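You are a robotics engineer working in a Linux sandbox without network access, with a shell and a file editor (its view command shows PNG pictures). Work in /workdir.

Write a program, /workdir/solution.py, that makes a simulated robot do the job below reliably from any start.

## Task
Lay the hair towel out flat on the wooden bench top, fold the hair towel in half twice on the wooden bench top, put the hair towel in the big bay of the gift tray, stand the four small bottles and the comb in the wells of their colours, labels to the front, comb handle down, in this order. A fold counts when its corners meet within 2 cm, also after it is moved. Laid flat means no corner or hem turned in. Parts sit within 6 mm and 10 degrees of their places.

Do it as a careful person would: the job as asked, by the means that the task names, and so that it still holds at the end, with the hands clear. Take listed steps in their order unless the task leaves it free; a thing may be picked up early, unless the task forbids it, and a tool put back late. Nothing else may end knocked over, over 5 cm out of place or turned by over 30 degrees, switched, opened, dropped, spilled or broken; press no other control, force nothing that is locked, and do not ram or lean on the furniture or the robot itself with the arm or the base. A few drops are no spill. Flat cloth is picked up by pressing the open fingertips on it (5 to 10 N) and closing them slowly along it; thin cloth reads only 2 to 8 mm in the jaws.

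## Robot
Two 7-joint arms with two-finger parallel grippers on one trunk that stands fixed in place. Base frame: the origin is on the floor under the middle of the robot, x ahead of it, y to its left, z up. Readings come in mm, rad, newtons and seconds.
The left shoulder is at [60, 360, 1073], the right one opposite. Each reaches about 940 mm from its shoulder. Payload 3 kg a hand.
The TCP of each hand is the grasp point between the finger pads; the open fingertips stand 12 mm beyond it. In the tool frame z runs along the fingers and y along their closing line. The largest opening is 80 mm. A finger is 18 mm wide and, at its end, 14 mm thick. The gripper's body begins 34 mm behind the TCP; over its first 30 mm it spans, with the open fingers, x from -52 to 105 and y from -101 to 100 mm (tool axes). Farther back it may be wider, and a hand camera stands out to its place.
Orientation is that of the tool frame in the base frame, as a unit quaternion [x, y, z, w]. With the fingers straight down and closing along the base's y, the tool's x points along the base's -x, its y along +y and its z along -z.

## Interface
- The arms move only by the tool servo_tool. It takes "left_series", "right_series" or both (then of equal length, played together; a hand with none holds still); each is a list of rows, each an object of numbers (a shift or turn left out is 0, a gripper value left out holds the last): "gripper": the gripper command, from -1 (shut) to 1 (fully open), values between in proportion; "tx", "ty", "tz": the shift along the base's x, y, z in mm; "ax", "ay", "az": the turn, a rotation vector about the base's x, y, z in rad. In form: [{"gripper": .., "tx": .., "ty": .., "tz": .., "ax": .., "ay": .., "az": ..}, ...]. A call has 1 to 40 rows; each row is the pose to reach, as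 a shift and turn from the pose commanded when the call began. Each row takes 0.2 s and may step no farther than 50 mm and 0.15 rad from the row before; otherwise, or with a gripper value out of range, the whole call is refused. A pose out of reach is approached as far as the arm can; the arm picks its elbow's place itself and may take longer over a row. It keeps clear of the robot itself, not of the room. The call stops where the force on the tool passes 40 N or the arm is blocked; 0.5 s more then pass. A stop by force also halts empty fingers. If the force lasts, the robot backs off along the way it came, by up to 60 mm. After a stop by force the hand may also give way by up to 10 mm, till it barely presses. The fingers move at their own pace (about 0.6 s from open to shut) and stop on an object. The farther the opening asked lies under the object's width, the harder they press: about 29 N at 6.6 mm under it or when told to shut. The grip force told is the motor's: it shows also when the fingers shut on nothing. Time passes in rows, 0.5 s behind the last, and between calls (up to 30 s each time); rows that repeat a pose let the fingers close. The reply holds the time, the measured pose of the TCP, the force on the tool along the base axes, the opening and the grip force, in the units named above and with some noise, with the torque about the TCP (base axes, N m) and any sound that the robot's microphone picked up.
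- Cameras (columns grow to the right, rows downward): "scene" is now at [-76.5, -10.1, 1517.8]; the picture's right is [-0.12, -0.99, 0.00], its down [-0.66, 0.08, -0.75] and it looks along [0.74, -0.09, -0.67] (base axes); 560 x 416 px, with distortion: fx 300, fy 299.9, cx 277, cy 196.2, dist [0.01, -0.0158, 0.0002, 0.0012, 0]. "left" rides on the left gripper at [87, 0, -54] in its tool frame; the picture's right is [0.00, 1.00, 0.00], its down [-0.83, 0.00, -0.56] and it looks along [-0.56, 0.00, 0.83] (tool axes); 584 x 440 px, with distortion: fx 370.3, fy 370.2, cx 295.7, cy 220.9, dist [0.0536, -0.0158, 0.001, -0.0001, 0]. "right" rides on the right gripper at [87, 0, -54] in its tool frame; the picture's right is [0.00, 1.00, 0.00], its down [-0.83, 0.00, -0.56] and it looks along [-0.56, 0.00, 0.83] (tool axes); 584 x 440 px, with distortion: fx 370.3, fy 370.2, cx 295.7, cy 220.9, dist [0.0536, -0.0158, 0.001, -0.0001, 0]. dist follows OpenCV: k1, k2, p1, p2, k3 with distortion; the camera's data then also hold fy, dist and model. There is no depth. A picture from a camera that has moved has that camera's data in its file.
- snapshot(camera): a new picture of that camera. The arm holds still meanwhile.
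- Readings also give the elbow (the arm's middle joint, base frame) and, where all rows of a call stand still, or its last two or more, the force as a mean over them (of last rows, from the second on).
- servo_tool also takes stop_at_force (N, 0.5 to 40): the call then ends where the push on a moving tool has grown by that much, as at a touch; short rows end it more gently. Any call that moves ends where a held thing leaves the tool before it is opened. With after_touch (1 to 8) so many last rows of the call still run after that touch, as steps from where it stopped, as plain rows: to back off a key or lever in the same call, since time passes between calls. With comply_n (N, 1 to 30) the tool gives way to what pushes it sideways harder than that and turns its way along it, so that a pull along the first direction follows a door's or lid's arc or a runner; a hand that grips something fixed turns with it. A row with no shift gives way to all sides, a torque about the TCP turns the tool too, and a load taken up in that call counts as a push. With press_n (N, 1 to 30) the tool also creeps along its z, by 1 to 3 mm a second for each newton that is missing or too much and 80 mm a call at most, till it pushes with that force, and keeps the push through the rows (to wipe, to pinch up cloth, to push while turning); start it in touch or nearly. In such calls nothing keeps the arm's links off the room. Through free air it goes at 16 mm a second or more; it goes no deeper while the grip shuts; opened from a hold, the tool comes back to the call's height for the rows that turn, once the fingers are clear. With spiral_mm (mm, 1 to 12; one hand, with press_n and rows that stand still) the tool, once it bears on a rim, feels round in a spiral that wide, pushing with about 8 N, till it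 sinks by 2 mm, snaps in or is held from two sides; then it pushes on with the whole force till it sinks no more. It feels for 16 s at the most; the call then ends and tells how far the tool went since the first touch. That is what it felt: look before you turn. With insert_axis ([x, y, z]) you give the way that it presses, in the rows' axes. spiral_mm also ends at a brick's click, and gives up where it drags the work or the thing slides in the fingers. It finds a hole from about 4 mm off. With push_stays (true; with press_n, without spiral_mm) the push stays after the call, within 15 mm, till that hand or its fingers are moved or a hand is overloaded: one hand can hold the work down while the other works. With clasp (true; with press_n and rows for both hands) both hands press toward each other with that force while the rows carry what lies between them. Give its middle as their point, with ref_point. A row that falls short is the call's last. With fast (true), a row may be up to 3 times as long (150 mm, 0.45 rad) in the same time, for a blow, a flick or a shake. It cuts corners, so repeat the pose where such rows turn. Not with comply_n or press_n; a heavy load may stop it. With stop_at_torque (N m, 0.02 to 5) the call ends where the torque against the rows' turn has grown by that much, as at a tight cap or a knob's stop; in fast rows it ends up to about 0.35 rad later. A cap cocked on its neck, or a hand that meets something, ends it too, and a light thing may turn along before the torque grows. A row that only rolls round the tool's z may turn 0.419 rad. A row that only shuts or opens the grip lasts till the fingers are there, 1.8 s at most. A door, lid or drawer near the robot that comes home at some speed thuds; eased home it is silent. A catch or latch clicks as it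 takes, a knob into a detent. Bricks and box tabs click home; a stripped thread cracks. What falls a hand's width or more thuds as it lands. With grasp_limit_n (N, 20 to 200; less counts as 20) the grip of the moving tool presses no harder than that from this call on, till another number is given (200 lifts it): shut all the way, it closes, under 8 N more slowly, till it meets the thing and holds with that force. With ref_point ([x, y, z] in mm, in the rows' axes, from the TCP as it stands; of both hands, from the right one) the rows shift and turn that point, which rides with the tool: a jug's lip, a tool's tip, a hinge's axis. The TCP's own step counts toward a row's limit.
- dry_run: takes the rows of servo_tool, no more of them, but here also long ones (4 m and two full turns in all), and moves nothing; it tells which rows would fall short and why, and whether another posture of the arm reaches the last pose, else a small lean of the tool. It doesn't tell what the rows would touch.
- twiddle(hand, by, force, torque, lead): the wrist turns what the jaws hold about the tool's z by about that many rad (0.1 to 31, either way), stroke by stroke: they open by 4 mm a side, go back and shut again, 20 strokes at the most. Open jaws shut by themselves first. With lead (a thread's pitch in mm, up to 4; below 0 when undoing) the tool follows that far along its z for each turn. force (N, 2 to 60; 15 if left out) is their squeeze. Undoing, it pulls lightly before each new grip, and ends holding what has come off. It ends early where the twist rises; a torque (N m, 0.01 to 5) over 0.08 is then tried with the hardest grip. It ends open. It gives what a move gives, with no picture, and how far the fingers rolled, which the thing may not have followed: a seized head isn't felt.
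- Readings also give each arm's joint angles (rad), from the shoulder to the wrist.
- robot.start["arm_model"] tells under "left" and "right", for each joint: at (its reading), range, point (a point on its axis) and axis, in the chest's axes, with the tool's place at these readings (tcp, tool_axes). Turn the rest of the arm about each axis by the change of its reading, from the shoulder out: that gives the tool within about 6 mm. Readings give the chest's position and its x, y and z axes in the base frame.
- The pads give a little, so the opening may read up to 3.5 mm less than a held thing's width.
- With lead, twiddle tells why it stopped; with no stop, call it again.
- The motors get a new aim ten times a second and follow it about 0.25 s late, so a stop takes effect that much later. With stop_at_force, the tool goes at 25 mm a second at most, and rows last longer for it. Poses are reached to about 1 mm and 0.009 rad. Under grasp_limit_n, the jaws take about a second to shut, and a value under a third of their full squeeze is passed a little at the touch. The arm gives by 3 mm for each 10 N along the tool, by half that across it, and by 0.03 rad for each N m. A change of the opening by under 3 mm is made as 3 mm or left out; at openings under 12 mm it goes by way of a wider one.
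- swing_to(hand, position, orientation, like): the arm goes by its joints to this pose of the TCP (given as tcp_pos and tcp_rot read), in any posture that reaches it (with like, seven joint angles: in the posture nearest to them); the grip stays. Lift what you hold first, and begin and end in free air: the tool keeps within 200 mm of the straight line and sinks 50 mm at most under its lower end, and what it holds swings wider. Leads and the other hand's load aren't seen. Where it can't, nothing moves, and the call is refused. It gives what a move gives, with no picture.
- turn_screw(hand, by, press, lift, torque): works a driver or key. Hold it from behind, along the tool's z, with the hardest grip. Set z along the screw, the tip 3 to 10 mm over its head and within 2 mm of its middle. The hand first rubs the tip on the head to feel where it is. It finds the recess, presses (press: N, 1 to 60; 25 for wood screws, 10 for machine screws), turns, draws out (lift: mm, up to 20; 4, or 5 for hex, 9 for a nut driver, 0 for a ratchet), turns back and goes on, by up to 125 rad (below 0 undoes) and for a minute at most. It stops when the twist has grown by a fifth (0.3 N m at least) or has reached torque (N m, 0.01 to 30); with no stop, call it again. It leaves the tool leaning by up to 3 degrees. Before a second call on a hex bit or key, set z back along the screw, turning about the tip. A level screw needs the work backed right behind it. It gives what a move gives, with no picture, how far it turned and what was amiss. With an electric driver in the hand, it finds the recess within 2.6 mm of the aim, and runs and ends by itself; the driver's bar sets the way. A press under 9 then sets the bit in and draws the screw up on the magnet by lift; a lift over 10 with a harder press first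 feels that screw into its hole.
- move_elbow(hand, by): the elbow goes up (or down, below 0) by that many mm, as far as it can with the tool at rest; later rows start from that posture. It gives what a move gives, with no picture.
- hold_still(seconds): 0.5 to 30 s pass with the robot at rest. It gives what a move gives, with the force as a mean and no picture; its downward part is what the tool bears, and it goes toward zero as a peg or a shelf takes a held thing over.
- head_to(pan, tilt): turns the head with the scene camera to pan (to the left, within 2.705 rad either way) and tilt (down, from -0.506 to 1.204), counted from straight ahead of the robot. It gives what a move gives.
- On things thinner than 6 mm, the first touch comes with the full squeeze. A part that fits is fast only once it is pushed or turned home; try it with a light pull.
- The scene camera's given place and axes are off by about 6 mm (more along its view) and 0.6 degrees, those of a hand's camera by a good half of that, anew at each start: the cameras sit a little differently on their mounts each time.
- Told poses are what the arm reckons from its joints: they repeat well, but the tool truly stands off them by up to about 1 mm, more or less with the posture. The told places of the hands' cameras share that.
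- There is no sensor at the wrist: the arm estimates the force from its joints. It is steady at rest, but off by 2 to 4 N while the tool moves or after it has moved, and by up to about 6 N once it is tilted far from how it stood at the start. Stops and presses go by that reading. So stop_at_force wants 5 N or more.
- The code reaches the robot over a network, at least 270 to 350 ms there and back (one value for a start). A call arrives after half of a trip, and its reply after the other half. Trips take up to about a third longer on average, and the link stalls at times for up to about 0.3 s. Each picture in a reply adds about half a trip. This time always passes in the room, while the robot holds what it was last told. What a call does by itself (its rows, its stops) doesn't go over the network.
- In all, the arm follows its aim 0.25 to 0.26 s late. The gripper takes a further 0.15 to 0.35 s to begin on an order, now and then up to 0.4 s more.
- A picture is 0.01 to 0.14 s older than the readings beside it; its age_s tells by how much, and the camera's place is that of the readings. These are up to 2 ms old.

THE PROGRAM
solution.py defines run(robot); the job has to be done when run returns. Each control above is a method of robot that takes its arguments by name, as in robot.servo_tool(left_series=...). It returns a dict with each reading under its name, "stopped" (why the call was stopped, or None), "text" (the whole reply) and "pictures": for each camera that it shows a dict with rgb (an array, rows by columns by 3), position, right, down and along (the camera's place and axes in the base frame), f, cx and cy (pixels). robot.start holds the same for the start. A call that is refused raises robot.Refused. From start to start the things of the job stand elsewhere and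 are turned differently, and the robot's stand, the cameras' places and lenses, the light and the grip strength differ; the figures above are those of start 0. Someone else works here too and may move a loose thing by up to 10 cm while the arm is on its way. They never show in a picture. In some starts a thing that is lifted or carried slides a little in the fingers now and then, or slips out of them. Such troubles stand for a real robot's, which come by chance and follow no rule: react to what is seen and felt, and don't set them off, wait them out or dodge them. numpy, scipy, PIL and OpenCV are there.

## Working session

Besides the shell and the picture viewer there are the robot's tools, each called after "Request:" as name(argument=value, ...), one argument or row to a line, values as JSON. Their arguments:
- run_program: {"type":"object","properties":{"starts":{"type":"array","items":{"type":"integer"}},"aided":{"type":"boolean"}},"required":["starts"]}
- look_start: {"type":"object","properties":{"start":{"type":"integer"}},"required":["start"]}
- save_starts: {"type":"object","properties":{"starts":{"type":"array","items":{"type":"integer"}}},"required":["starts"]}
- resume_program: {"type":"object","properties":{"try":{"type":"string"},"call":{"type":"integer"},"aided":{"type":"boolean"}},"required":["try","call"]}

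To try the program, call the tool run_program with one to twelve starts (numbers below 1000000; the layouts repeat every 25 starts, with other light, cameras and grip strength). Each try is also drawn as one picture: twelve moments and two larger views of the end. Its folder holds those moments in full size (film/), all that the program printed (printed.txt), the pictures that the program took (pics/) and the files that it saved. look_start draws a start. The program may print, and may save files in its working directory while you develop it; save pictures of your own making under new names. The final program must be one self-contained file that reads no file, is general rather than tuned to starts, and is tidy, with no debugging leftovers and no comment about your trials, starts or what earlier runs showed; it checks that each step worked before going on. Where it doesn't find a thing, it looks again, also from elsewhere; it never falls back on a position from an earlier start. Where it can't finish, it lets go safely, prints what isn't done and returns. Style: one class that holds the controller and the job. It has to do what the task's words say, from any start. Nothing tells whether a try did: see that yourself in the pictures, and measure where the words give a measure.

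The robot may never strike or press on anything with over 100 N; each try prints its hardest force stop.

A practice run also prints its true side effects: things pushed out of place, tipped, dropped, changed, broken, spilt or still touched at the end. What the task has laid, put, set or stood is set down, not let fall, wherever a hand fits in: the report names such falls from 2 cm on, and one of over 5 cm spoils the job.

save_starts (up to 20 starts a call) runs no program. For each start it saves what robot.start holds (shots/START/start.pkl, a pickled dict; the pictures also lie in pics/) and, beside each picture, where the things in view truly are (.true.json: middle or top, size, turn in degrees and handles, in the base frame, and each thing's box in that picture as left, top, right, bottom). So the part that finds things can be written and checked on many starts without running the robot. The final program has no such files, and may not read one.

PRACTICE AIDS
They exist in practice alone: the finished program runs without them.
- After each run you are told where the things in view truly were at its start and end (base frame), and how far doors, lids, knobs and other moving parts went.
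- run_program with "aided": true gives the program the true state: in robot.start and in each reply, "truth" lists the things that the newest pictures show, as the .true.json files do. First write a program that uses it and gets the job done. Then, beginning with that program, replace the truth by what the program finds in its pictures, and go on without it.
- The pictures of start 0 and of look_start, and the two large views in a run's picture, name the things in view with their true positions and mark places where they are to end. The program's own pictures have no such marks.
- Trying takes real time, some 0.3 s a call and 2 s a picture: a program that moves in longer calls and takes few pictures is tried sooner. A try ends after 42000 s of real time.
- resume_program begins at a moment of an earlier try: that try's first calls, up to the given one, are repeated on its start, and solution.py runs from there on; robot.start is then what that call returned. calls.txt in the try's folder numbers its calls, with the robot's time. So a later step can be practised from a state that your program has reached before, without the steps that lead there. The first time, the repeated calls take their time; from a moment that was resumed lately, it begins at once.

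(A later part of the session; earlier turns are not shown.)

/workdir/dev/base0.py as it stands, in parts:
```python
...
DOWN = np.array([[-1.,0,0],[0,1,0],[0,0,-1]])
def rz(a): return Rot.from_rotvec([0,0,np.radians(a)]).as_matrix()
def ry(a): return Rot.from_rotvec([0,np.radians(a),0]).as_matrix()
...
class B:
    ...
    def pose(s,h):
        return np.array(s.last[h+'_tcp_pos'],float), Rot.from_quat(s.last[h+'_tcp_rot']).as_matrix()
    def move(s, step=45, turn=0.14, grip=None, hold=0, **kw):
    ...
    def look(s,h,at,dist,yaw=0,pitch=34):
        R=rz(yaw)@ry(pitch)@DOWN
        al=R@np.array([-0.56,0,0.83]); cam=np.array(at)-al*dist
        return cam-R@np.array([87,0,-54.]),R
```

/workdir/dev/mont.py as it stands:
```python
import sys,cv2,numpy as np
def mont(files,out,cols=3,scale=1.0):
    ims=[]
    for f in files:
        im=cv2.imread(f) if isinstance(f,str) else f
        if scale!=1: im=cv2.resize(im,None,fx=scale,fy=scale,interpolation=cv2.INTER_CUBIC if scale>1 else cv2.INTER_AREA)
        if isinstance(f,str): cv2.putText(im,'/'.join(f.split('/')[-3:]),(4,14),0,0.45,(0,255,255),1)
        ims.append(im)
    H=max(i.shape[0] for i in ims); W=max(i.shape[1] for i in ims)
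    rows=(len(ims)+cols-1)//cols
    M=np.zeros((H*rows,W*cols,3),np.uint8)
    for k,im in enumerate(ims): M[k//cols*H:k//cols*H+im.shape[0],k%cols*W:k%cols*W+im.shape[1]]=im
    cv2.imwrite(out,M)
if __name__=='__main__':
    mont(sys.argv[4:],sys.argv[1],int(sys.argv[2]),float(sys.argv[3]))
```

View /tmp/a.png

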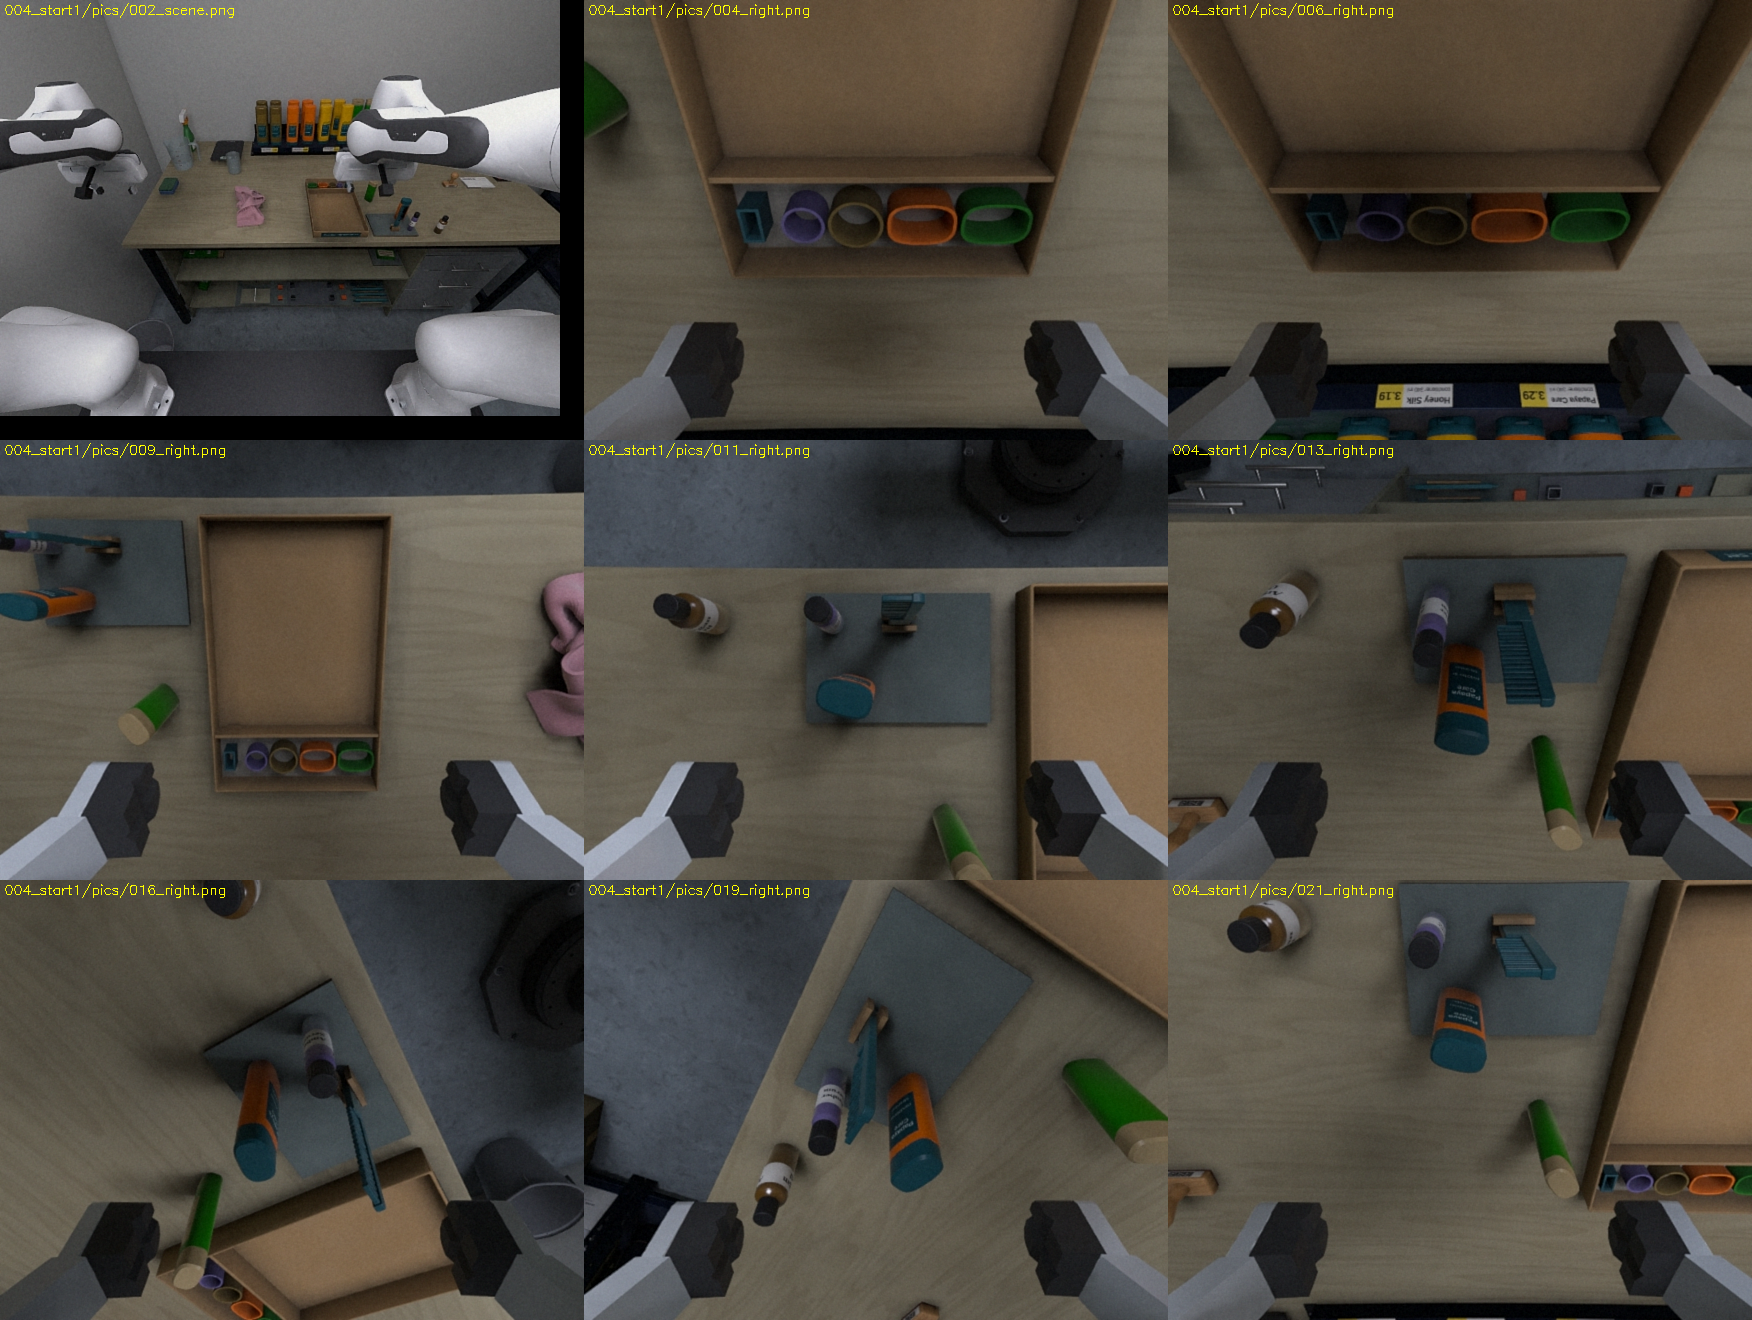

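```bash
cd /workdir; python3 - <<'E'
import json,pickle,numpy as np,cv2,sys
sys.path.insert(0,'dev')
from mont import mont
def proj(p,X):
    R=np.array([p['right'],p['down'],p['along']]); c=(np.atleast_2d(X)-p['position'])@R.T
    uv,_=cv2.projectPoints(c,np.zeros(3),np.zeros(3),np.array([[p['f'],0,p['cx']],[0,p['fy'],p['cy']],[0,0,1]]),np.array(p['dist']))
    return uv[:,0]
ims=[]
for s in range(25):
    d=pickle.load(open(f'shots/{s}/start.pkl','rb'))
    t=[t for t in json.load(open(f'shots/{s}/pics/000_scene.true.json'))['things']+json.load(open(f'shots/{s}/pics/000_left.true.json'))['things'] if t['name']=='hair towel'][0]
    p=d['pictures']['left']; im=p['rgb'][:,:,::-1].copy()
    for k,u in enumerate(proj(p,np.array(t['own_corners']))): cv2.circle(im,tuple(map(int,u)),4,(0,255,255),1); cv2.putText(im,str(k),tuple(map(int,u+5)),0,0.4,(0,255,255))
    c=proj(p,np.array(t['centre']))[0].astype(int)
    im=cv2.copyMakeBorder(im,400,400,400,400,0)
    im=im[c[1]+400-150:c[1]+400+150,c[0]+400-150:c[0]+400+150].copy()
    cv2.putText(im,str(s),(5,15),0,0.5,(0,255,0))
    ims.append(im)
mont(ims,'/tmp/a.png',6,1)
E
```

```text
(no output)
```

View /tmp/a.png

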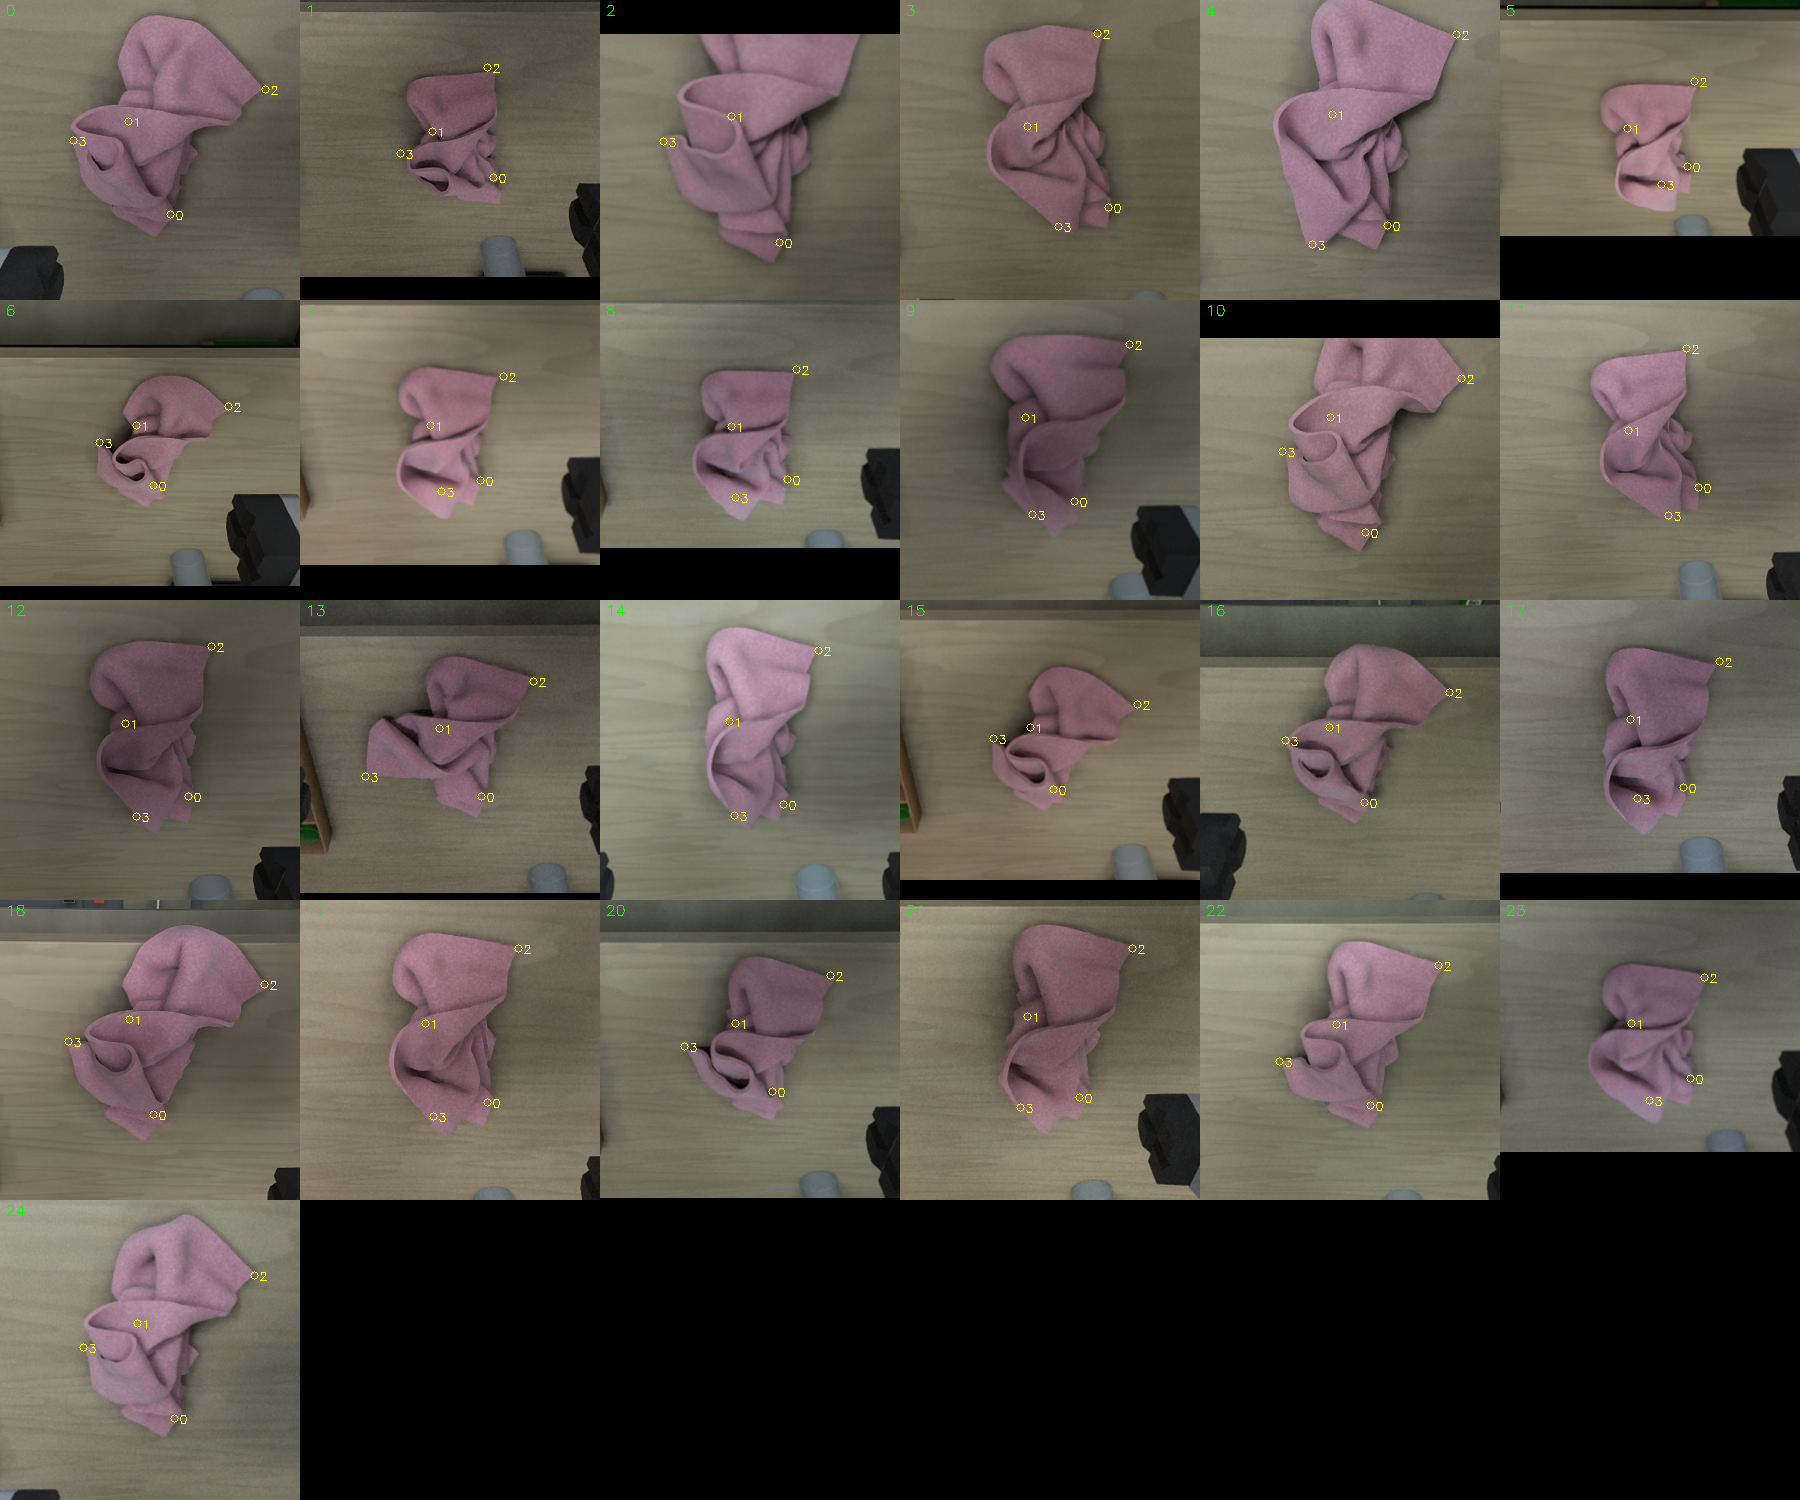

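```bash
cd /workdir; cat >> dev/base0.py <<'E'
    def truth(s,name='hair towel'):
        for t in s.last['truth']:
            if t['name']==name: return t
    def tw(s,tag=''):
        t=s.truth()
        print(tag,None if t is None else (t['own_corners'],t['lies_open'],t['top_z']), 'w',s.last['left_width'],s.last['right_width'],'F',s.last['left_ft_force'],s.last['right_ft_force'])
    def snap(s,c):
        r=s.r.snapshot(camera=c); s.last={**s.last,**r}; return r
    def rows(s,h,rows,**kw):
        t0=time.time()
        s.last=s.r.servo_tool(**{h+'_series':rows},**kw)
        print('rows',np.round(s.pose(h)[0],1),s.last['stopped'],'t',s.last['t'],'w',s.last[h+'_width'],s.last[h+'_grip_force'],'F',s.last[h+'_ft_force'],'wall %.1f'%(time.time()-t0))
    def pinch(s,h,xy,R,op=40,press=7,z=795):
        g=op/40-1
        s.move(**{h:([xy[0],xy[1],z+60],R)},grip=g)
        s.move(**{h:([xy[0],xy[1],z+8],R)})
        n=8
        s.rows(h,[{'gripper':g}]*4+[{'gripper':g+(-1-g)*(i+1)/n} for i in range(n)]+[{'gripper':-1}]*2,press_n=press)
E
cat dev/base0.py > solution.py; cat >> solution.py <<'E'
def run(robot):
    b=B(robot)
    t=b.truth(); c=np.array(t['own_corners'][2]); 
    b.move(left=([560,200,1000],DOWN),right=([450,-300,1100],DOWN))
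    d=np.array([0.707,-0.707])
    R=rz(45)@DOWN
    b.pinch('left',c[:2]+d*22,R,op=36)
    b.snap('left'); b.tw()
    b.move(left=([620,140,900],R))
    b.snap('left'); b.tw()
    b.move(left=([680,100,1400],R),step=30)
    robot.head_to(pan=0.1,tilt=0.45)
    b.snap('scene'); b.tw()
    p,R2=b.look('right',[680,100,1100],500,70,-45)
    b.move(right=(p,R2))
    b.snap('right'); b.tw()
    for a in (0,-45,-90,-135):
        b.move(left=([680,100,1400],rz(a)@DOWN),hold=3)
        b.snap('right'); b.tw()
        b.snap('scene'); b.tw()
E
```

```text
(no output)
```

Request:
run_program(
  starts=[1],
  aided=true,
)

```text
start 1: the program ran to its end; ended at 30 s after 24 calls; force stops 0; side effects: none; picture: runs/005_start1/film.png
truly, at the start (base frame, mm): hair towel middle [718.0, 123.0, 809.0], its own corners [[807.0, 200.0, 783.0], [705.0, 99.0, 784.0], [594.0, 165.0, 783.0], [751.0, 54.0, 784.0]], 20% lying open; wooden bench top top [770.0, -150.0, 780.0], turned -90.0 degrees; big bay of the gift tray top [667.0, -240.0, 784.0], turned -90.0 degrees; mini shampoo middle [754.0, -407.0, 833.0], turned 34.0 degrees; mini conditioner middle [628.0, -495.0, 841.0], turned -105.0 degrees; hair oil middle [564.0, -625.0, 821.0], turned 27.0 degrees; hair serum middle [568.0, -515.0, 833.0], turned -90.0 degrees; comb middle [568.0, -459.0, 855.0], turned -90.0 degrees; kit board middle [600.0, -455.0, 795.0], turned -90.0 degrees; gift tray middle [705.0, -240.0, 798.0], turned -90.0 degrees
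truly, at the end (base frame, mm): hair towel middle [716.0, 124.0, 807.0], its own corners [[807.0, 200.0, 783.0], [705.0, 99.0, 785.0], [578.0, 161.0, 784.0], [747.0, 56.0, 783.0]], 21% lying open; wooden bench top top [770.0, -150.0, 780.0], turned -90.0 degrees; big bay of the gift tray top [667.0, -240.0, 784.0], turned -90.0 degrees; mini shampoo middle [754.0, -407.0, 833.0], turned 34.0 degrees; mini conditioner middle [628.0, -495.0, 841.0], turned -105.0 degrees; hair oil middle [564.0, -625.0, 821.0], turned 27.0 degrees; hair serum middle [568.0, -515.0, 833.0], turned -90.0 degrees; comb middle [568.0, -459.0, 855.0], turned -90.0 degrees
None t 4.1 pics [] wall 1.3
move {'left': [609.4, 150.1, 803.0]} None t 5.3 pics [] wall 1.8
rows [610.2 149.4 795.7] None t 9.4 w 0.0 28.4 F [-0.2, 1.1, 7.0] wall 11.8
 ([[807.0, 200.0, 783.0], [704.0, 99.0, 785.0], [598.0, 147.0, 782.0], [747.0, 56.0, 783.0]], 0.2, 862.0) w 0.0 79.9 F [-0.2, 1.1, 7.0] [-0.1, 0.1, 1.1]
move {'left': [618.8, 140.5, 897.4]} None t 11.3 pics [] wall 4.1
 ([[807.0, 200.0, 783.0], [705.0, 99.0, 785.0], [578.0, 161.0, 784.0], [747.0, 56.0, 783.0]], 0.21, 866.0) w 0.0 79.9 F [-0.2, 0.2, 0.0] [0.4, 0.2, -0.4]
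move {'left': [667.9, 107.8, 1304.8]} None t 15.7 pics [] wall 2.7
 ([[807.0, 200.0, 783.0], [705.0, 99.0, 785.0], [578.0, 161.0, 784.0], [747.0, 56.0, 783.0]], 0.21, 866.0) w 0.0 79.9 F [-1.8, -0.5, 1.1] [0.2, 0.8, 1.5]
move {'right': [546.2, -268.2, 1218.9]} None t 20.9 pics [] wall 2.1
 ([[807.0, 200.0, 783.0], [705.0, 99.0, 785.0], [578.0, 161.0, 784.0], [747.0, 56.0, 783.0]], 0.21, 866.0) w 0.0 79.9 F [-0.7, -0.5, -0.1] [1.8, -1.1, 1.2]
move {'left': [667.4, 108.1, 1305.2]} None t 22.5 pics [] wall 0.8
 ([[807.0, 200.0, 783.0], [705.0, 99.0, 785.0], [578.0, 161.0, 784.0], [747.0, 56.0, 783.0]], 0.21, 866.0) w 0.0 79.9 F [-0.9, -0.2, -0.2] [1.5, -1.1, 1.4]
 ([[807.0, 200.0, 783.0], [705.0, 99.0, 785.0], [578.0, 161.0, 784.0], [747.0, 56.0, 783.0]], 0.21, 866.0) w 0.0 79.9 F [-0.9, -0.2, -0.2] [1.5, -1.1, 1.4]
move {'left': [665.9, 109.2, 1307.6]} None t 24.6 pics [] wall 0.8
 ([[807.0, 200.0, 783.0], [705.0, 99.0, 785.0], [578.0, 161.0, 784.0], [747.0, 56.0, 783.0]], 0.21, 866.0) w 0.0 79.9 F [-0.4, -0.5, 0.7] [1.5, -0.8, 0.7]
 ([[807.0, 200.0, 783.0], [705.0, 99.0, 785.0], [578.0, 161.0, 784.0], [747.0, 56.0, 783.0]], 0.21, 866.0) w 0.0 79.9 F [-0.4, -0.5, 0.7] [1.5, -0.8, 0.7]
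move {'left': [665.0, 108.7, 1309.1]} None t 26.8 pics [] wall 0.9
 ([[807.0, 200.0, 783.0], [705.0, 99.0, 785.0], [578.0, 161.0, 784.0], [747.0, 56.0, 783.0]], 0.21, 866.0) w 0.0 79.9 F [-0.3, -0.4, 0.4] [1.9, -2.2, 2.1]
 ([[807.0, 200.0, 783.0], [705.0, 99.0, 785.0], [578.0, 161.0, 784.0], [747.0, 56.0, 783.0]], 0.21, 866.0) w 0.0 79.9 F [-0.3, -0.4, 0.4] [1.9, -2.2, 2.1]
move {'left': [664.7, 109.8, 1310.7]} None t 28.9 pics [] wall 1.1
 ([[807.0, 200.0, 783.0], [705.0, 99.0, 785.0], [578.0, 161.0, 784.0], [747.0, 56.0, 783.0]], 0.21, 866.0) w 0.0 79.9 F [-0.6, -0.1, -0.4] [2.0, -1.3, 1.8]
 ([[807.0, 200.0, 783.0], [705.0, 99.0, 785.0], [578.0, 161.0, 784.0], [747.0, 56.0, 783.0]], 0.21, 866.0) w 0.0 79.9 F [-0.6, -0.1, -0.4] [2.0, -1.3, 1.8]
```

```bash
cd /workdir; python3 dev/mont.py /tmp/a.png 2 1.3 $(ls runs/005_start1/pics/*.png | tail -n +4 | head -4)
```

```text
(no output)
```

View /tmp/a.png

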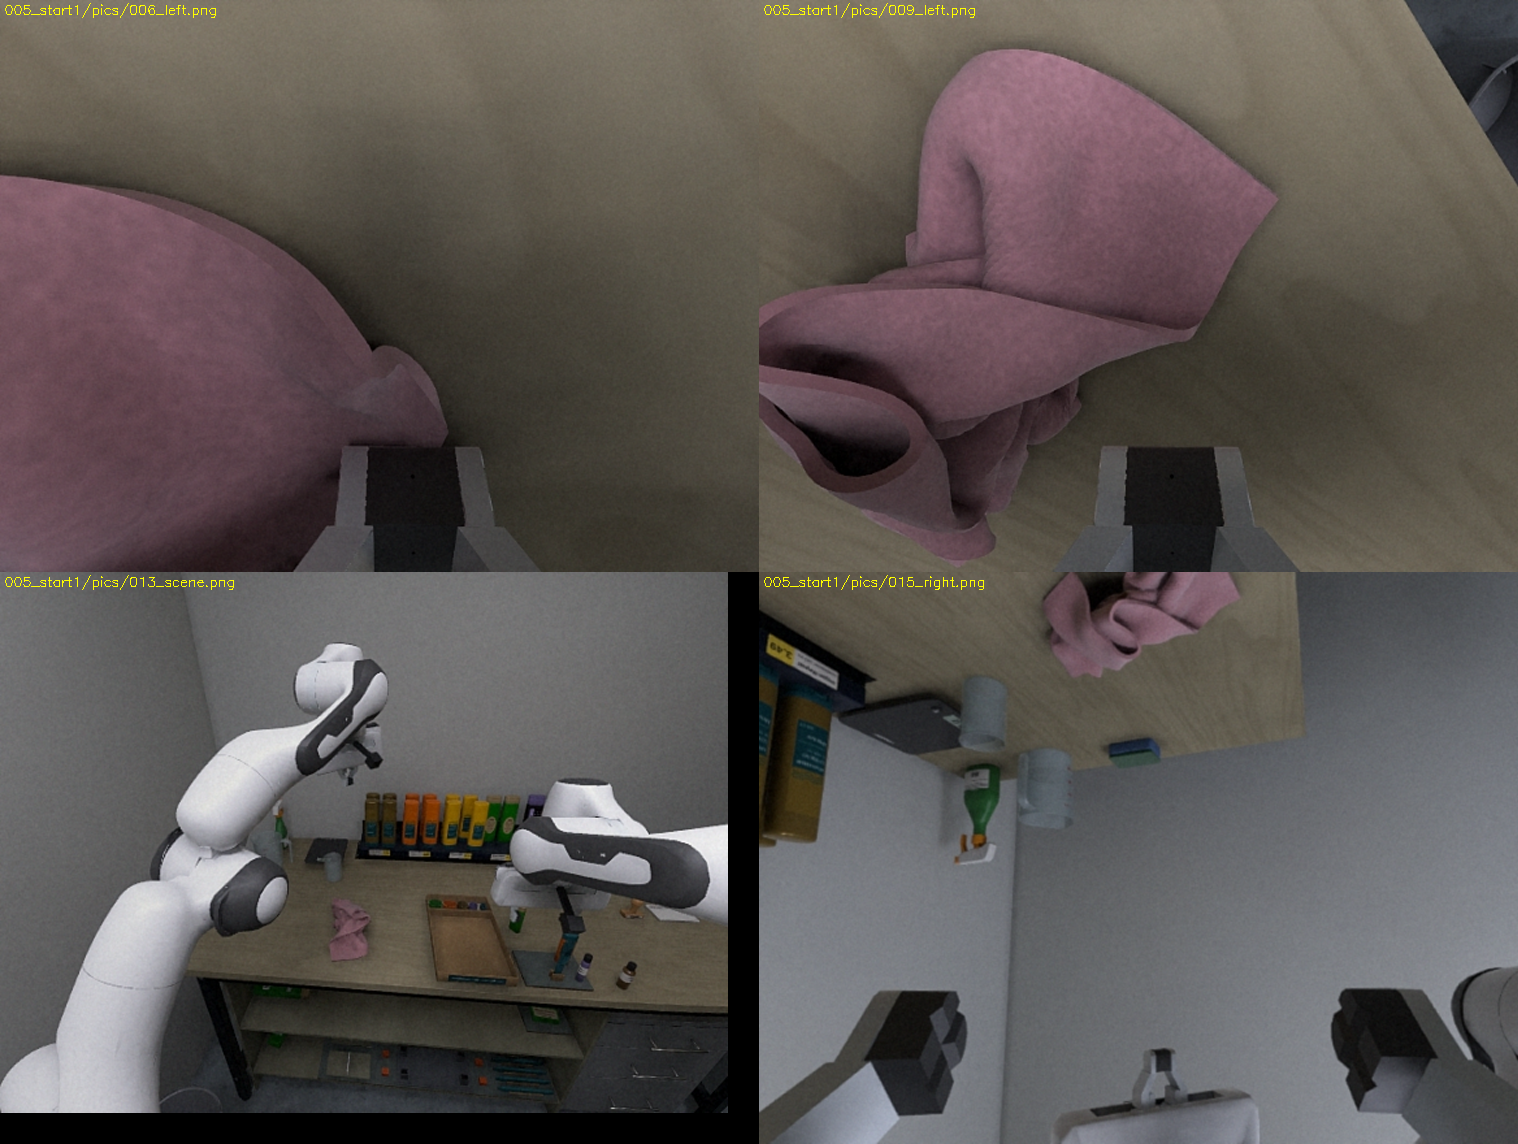

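```bash
cd /workdir; cat dev/base0.py > solution.py; cat >> solution.py <<'E'
def run(robot):
    b=B(robot)
    b.move(left=([560,200,1000],DOWN),right=([450,-300,1100],DOWN))
    for yaw,op,inn in [(-45,50,35),(45,60,42),(-45,70,45),(0,60,45)]:
        b.snap('left')
        t=b.truth(); c=np.array(t['own_corners'][2]); 
        d=np.array([0.707,-0.707])
        R=rz(yaw)@DOWN
        print('=====',yaw,op,inn)
        b.pinch('left',c[:2]+d*inn,R,op=op)
        b.snap('left'); b.tw()
        p=b.pose('left')[0]
        b.move(left=(p+[0,0,50],R))
        b.snap('left'); b.tw()
        b.move(left=(p+[0,0,5],R))
        b.move(left=(p+[0,0,5],R),grip=0.5,hold=3)
        b.move(left=(p+[0,0,100],R))
E
```

```text
(no output)
```

Request:
run_program(
  starts=[1],
  aided=true,
)

```text
start 1: the program ran to its end; ended at 75 s after 41 calls; force stops 0; side effects: none; picture: runs/006_start1/film.png
truly, at the start (base frame, mm): hair towel middle [718.0, 123.0, 809.0], its own corners [[807.0, 200.0, 783.0], [705.0, 99.0, 784.0], [594.0, 165.0, 783.0], [751.0, 54.0, 784.0]], 20% lying open; wooden bench top top [770.0, -150.0, 780.0], turned -90.0 degrees; big bay of the gift tray top [667.0, -240.0, 784.0], turned -90.0 degrees; mini shampoo middle [754.0, -407.0, 833.0], turned 34.0 degrees; mini conditioner middle [628.0, -495.0, 841.0], turned -105.0 degrees; hair oil middle [564.0, -625.0, 821.0], turned 27.0 degrees; hair serum middle [568.0, -515.0, 833.0], turned -90.0 degrees; comb middle [568.0, -459.0, 855.0], turned -90.0 degrees; kit board middle [600.0, -455.0, 795.0], turned -90.0 degrees; gift tray middle [705.0, -240.0, 798.0], turned -90.0 degrees
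truly, at the end (base frame, mm): hair towel middle [720.0, 117.0, 805.0], its own corners [[814.0, 197.0, 783.0], [714.0, 91.0, 783.0], [563.0, 144.0, 783.0], [772.0, 34.0, 783.0]], 23% lying open; wooden bench top top [770.0, -150.0, 780.0], turned -90.0 degrees; big bay of the gift tray top [667.0, -240.0, 784.0], turned -90.0 degrees; mini shampoo middle [754.0, -407.0, 833.0], turned 34.0 degrees; mini conditioner middle [628.0, -495.0, 841.0], turned -105.0 degrees; hair oil middle [564.0, -625.0, 821.0], turned 27.0 degrees; hair serum middle [568.0, -515.0, 833.0], turned -90.0 degrees; comb middle [568.0, -459.0, 855.0], turned -90.0 degrees; kit board middle [600.0, -455.0, 795.0], turned -90.0 degrees; lab beaker middle [995.0, 225.0, 827.0], turned -180.0 degrees; gift tray middle [705.0, -240.0, 798.0], turned -90.0 degrees
.7, 799.9]} None t 20.1 pics [] wall 5.4
move {'left': [618.8, 138.9, 895.6]} None t 21.6 pics [] wall 4.5
===== 45 60 42
move {'left': [625.5, 143.1, 855.3]} None t 25.5 pics [] wall 3.7
move {'left': [626.4, 143.3, 808.5]} None t 26.8 pics [] wall 4.6
rows [625.7 142.9 807. ] None t 30.8 w 0.0 28.7 F [0.0, -1.9, 6.3] wall 17.8
 ([[810.0, 196.0, 783.0], [694.0, 107.0, 784.0], [563.0, 179.0, 784.0], [752.0, 47.0, 783.0]], 0.22, 850.0) w 0.0 79.9 F [0.0, -1.9, 6.3] [1.0, -0.2, 1.0]
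move {'left': [624.0, 144.4, 853.3]} None t 32.6 pics [] wall 4.7
 ([[810.0, 196.0, 783.0], [694.0, 107.0, 784.0], [563.0, 180.0, 784.0], [752.0, 47.0, 783.0]], 0.22, 853.0) w 0.0 79.9 F [-0.5, -0.1, 0.2] [-0.2, -0.9, 0.4]
move {'left': [626.4, 142.4, 813.4]} None t 34.3 pics [] wall 2.5
move {'left': [625.3, 142.7, 811.9]} None t 36.0 pics [] wall 5.2
move {'left': [625.4, 142.9, 906.1]} None t 37.4 pics [] wall 4.2
===== -45 70 45
move {'left': [613.5, 126.1, 855.4]} None t 41.2 pics [] wall 2.0
move {'left': [612.7, 126.1, 803.4]} None t 42.5 pics [] wall 2.0
rows [613.6 125.9 795.3] None t 47.5 w 7.0 24.9 F [-0.8, 0.1, 6.9] wall 14.3
 ([[814.0, 197.0, 783.0], [716.0, 90.0, 784.0], [579.0, 156.0, 798.0], [770.0, 36.0, 783.0]], 0.2, 852.0) w 7.0 79.9 F [-0.8, 0.1, 6.9] [-0.2, 0.6, -0.3]
move {'left': [612.1, 126.7, 841.8]} None t 49.4 pics [] wall 6.2
 ([[814.0, 197.0, 783.0], [716.0, 90.0, 784.0], [578.0, 156.0, 845.0], [770.0, 36.0, 783.0]], 0.19, 857.0) w 7.0 79.9 F [0.5, 0.8, -0.4] [0.1, 0.0, 0.4]
move {'left': [614.2, 125.5, 800.7]} None t 51.1 pics [] wall 5.2
move {'left': [613.1, 126.3, 800.4]} None t 53.3 pics [] wall 6.6
move {'left': [613.2, 125.8, 895.1]} None t 54.7 pics [] wall 3.2
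===== 0 60 45
move {'left': [616.5, 131.6, 854.5]} None t 57.3 pics [] wall 1.1
move {'left': [616.0, 132.1, 805.4]} None t 58.6 pics [] wall 1.7
rows [616.  131.8 798.4] None t 68.6 w 8.1 7.5 F [-0.7, -1.5, 7.1] wall 33.1
 ([[814.0, 197.0, 783.0], [713.0, 91.0, 784.0], [567.0, 147.0, 784.0], [772.0, 34.0, 783.0]], 0.2, 853.0) w 8.1 79.9 F [-0.7, -1.5, 7.1] [-0.4, 0.2, -0.1]
move {'left': [615.5, 133.0, 845.0]} None t 70.4 pics [] wall 4.3
 ([[814.0, 197.0, 783.0], [713.0, 91.0, 784.0], [566.0, 142.0, 821.0], [772.0, 34.0, 783.0]], 0.2, 858.0) w 7.8 79.9 F [-0.1, 0.6, 0.1] [-0.1, -0.1, -0.1]
move {'left': [616.4, 130.7, 804.3]} None t 72.0 pics [] wall 2.9
move {'left': [616.0, 132.4, 802.4]} None t 73.7 pics [] wall 4.3
move {'left': [615.9, 132.0, 898.8]} None t 75.2 pics [] wall 2.7
```

```bash
cd /workdir; head -20 runs/006_start1/printed.txt; python3 dev/mont.py /tmp/a.png 3 0.8 $(ls runs/006_start1/pics/*.png | tail -n +4)
```

```text
move {'left': [560.5, 200.4, 1000.2], 'right': [449.9, -299.6, 1100.5]} None t 1.9 pics [] wall 1.2
===== -45 50 35
move {'left': [618.3, 140.3, 854.7]} None t 4.6 pics [] wall 1.5
move {'left': [618.7, 139.8, 803.3]} None t 5.8 pics [] wall 2.2
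rows [619.3 139.4 795.8] None t 15.1 w 8.1 9.8 F [-0.3, 0.1, 7.3] wall 33.8
 ([[807.0, 200.0, 783.0], [705.0, 99.0, 785.0], [591.0, 168.0, 783.0], [748.0, 56.0, 785.0]], 0.18, 871.0) w 8.1 79.9 F [-0.3, 0.1, 7.3] [-0.1, 0.2, 0.2]
move {'left': [618.4, 139.8, 843.4]} None t 16.8 pics [] wall 6.0
 ([[807.0, 200.0, 783.0], [705.0, 99.0, 784.0], [592.0, 166.0, 819.0], [755.0, 50.0, 783.0]], 0.18, 877.0) w 7.8 79.9 F [-1.0, 0.8, -0.5] [-0.7, 0.6, 0.4]
move {'left': [619.8, 139.5, 801.6]} None t 18.4 pics [] wall 5.7
move {'left': [619.0, 139.7, 799.9]} None t 20.1 pics [] wall 5.4
move {'left': [618.8, 138.9, 895.6]} None t 21.6 pics [] wall 4.5
===== 45 60 42
move {'left': [625.5, 143.1, 855.3]} None t 25.5 pics [] wall 3.7
move {'left': [626.4, 143.3, 808.5]} None t 26.8 pics [] wall 4.6
rows [625.7 142.9 807. ] None t 30.8 w 0.0 28.7 F [0.0, -1.9, 6.3] wall 17.8
 ([[810.0, 196.0, 783.0], [694.0, 107.0, 784.0], [563.0, 179.0, 784.0], [752.0, 47.0, 783.0]], 0.22, 850.0) w 0.0 79.9 F [0.0, -1.9, 6.3] [1.0, -0.2, 1.0]
move {'left': [624.0, 144.4, 853.3]} None t 32.6 pics [] wall 4.7
 ([[810.0, 196.0, 783.0], [694.0, 107.0, 784.0], [563.0, 180.0, 784.0], [752.0, 47.0, 783.0]], 0.22, 853.0) w 0.0 79.9 F [-0.5, -0.1, 0.2] [-0.2, -0.9, 0.4]
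move {'left': [626.4, 142.4, 813.4]} None t 34.3 pics [] wall 2.5
move {'left': [625.3, 142.7, 811.9]} None t 36.0 pics [] wall 5.2
```

View /tmp/a.png

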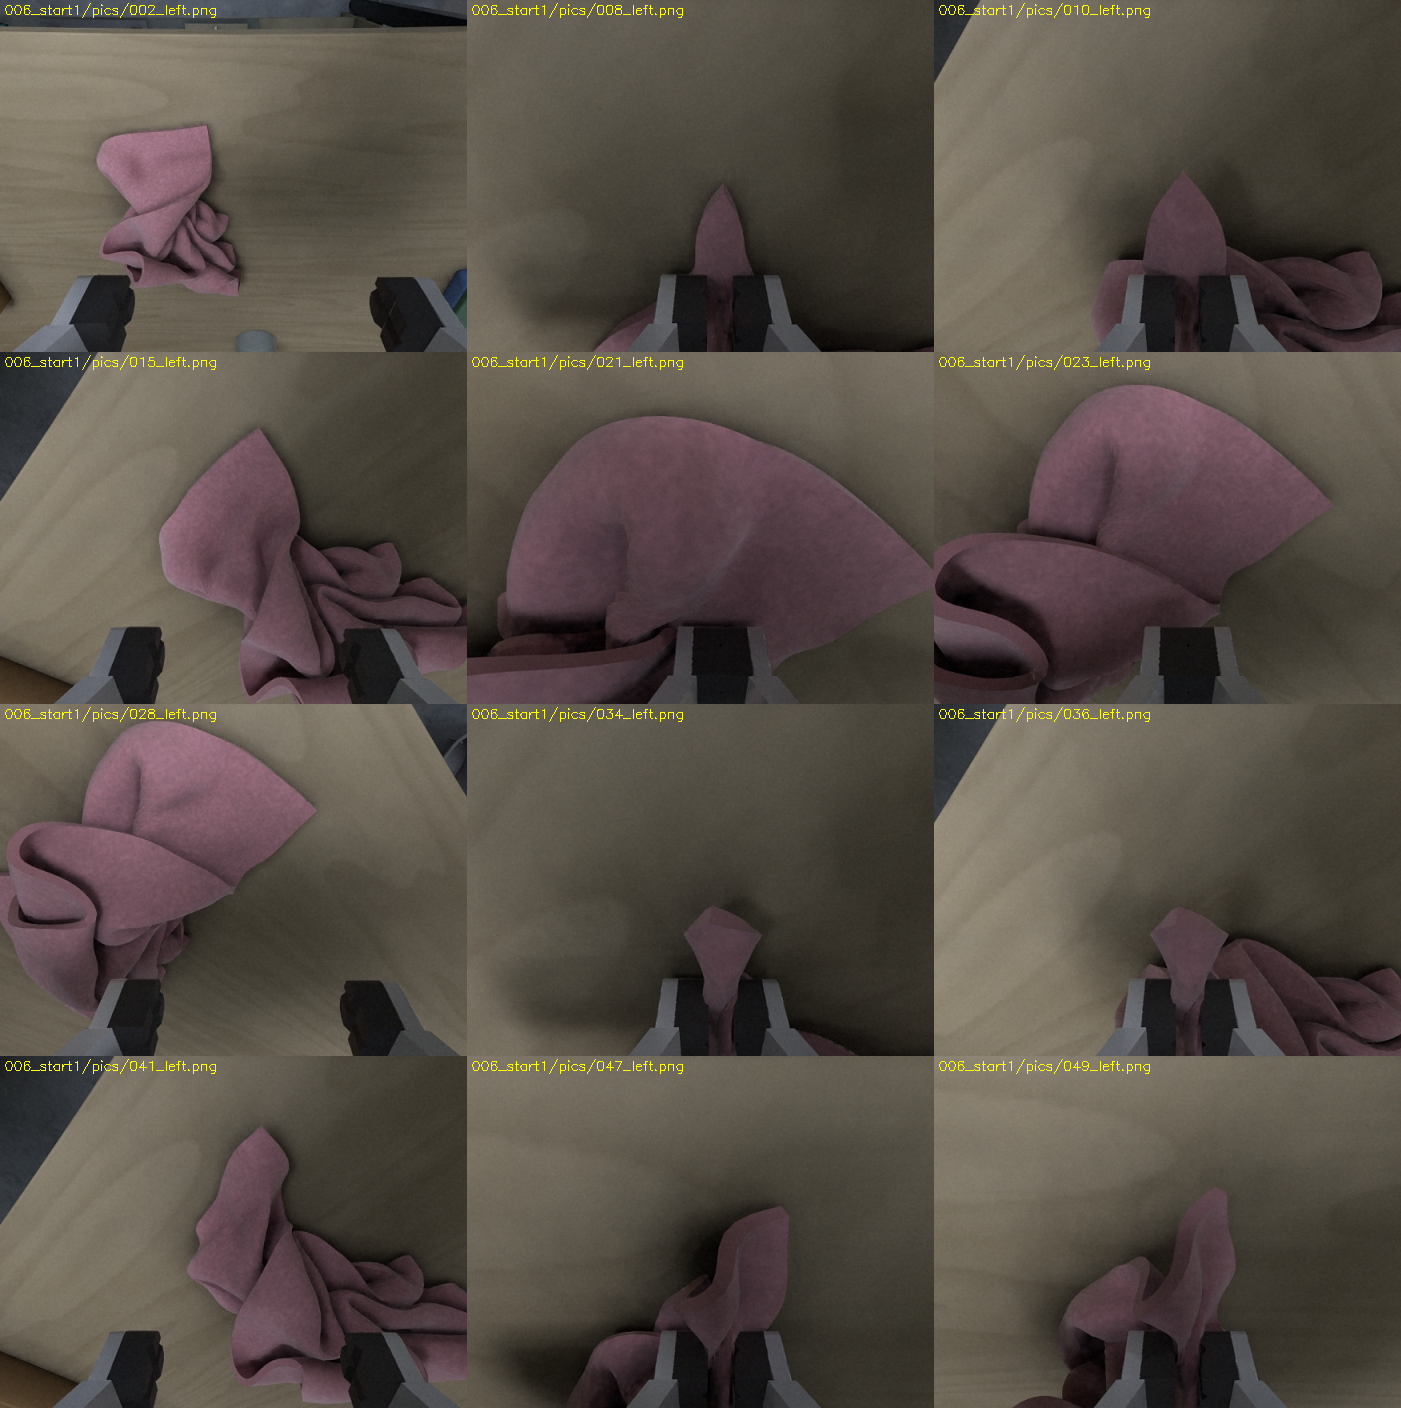

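```bash
cd /workdir; cat dev/base0.py > solution.py; cat >> solution.py <<'E'
def run(robot):
    b=B(robot)
    b.move(left=([560,200,1000],DOWN),right=([450,-300,1100],DOWN))
    t=b.truth(); c=np.array(t['own_corners'][2]); 
    d=np.array([0.707,-0.707])
    R=rz(-45)@DOWN
    b.pinch('left',c[:2]+d*32,R,op=50)
    b.move(left=([640,130,900],R))
    b.move(left=([640,130,1300],R),step=30)
    robot.head_to(pan=0.1,tilt=0.45)
    b.snap('scene'); b.tw()
    p,R2=b.look('right',[640,130,1050],500,70,-45)
    b.move(right=(p,R2))
    b.snap('right'); b.tw()
    b.move(left=([640,130,1400],ry(-45)@R),step=30,hold=3)
    b.snap('scene'); b.tw()
    b.snap('right'); b.tw()
    b.move(left=([500,100,1380],R),step=30,hold=3)
    p,R2=b.look('right',[500,100,1100],500,70,-55)
    b.move(right=(p,R2))
    for a in (0,-45,-90,-135,-180):
        b.move(left=([500,100,1380],rz(a)@DOWN),hold=3)
        b.snap('right'); b.tw()
        b.snap('scene')
E
```

```text
(no output)
```

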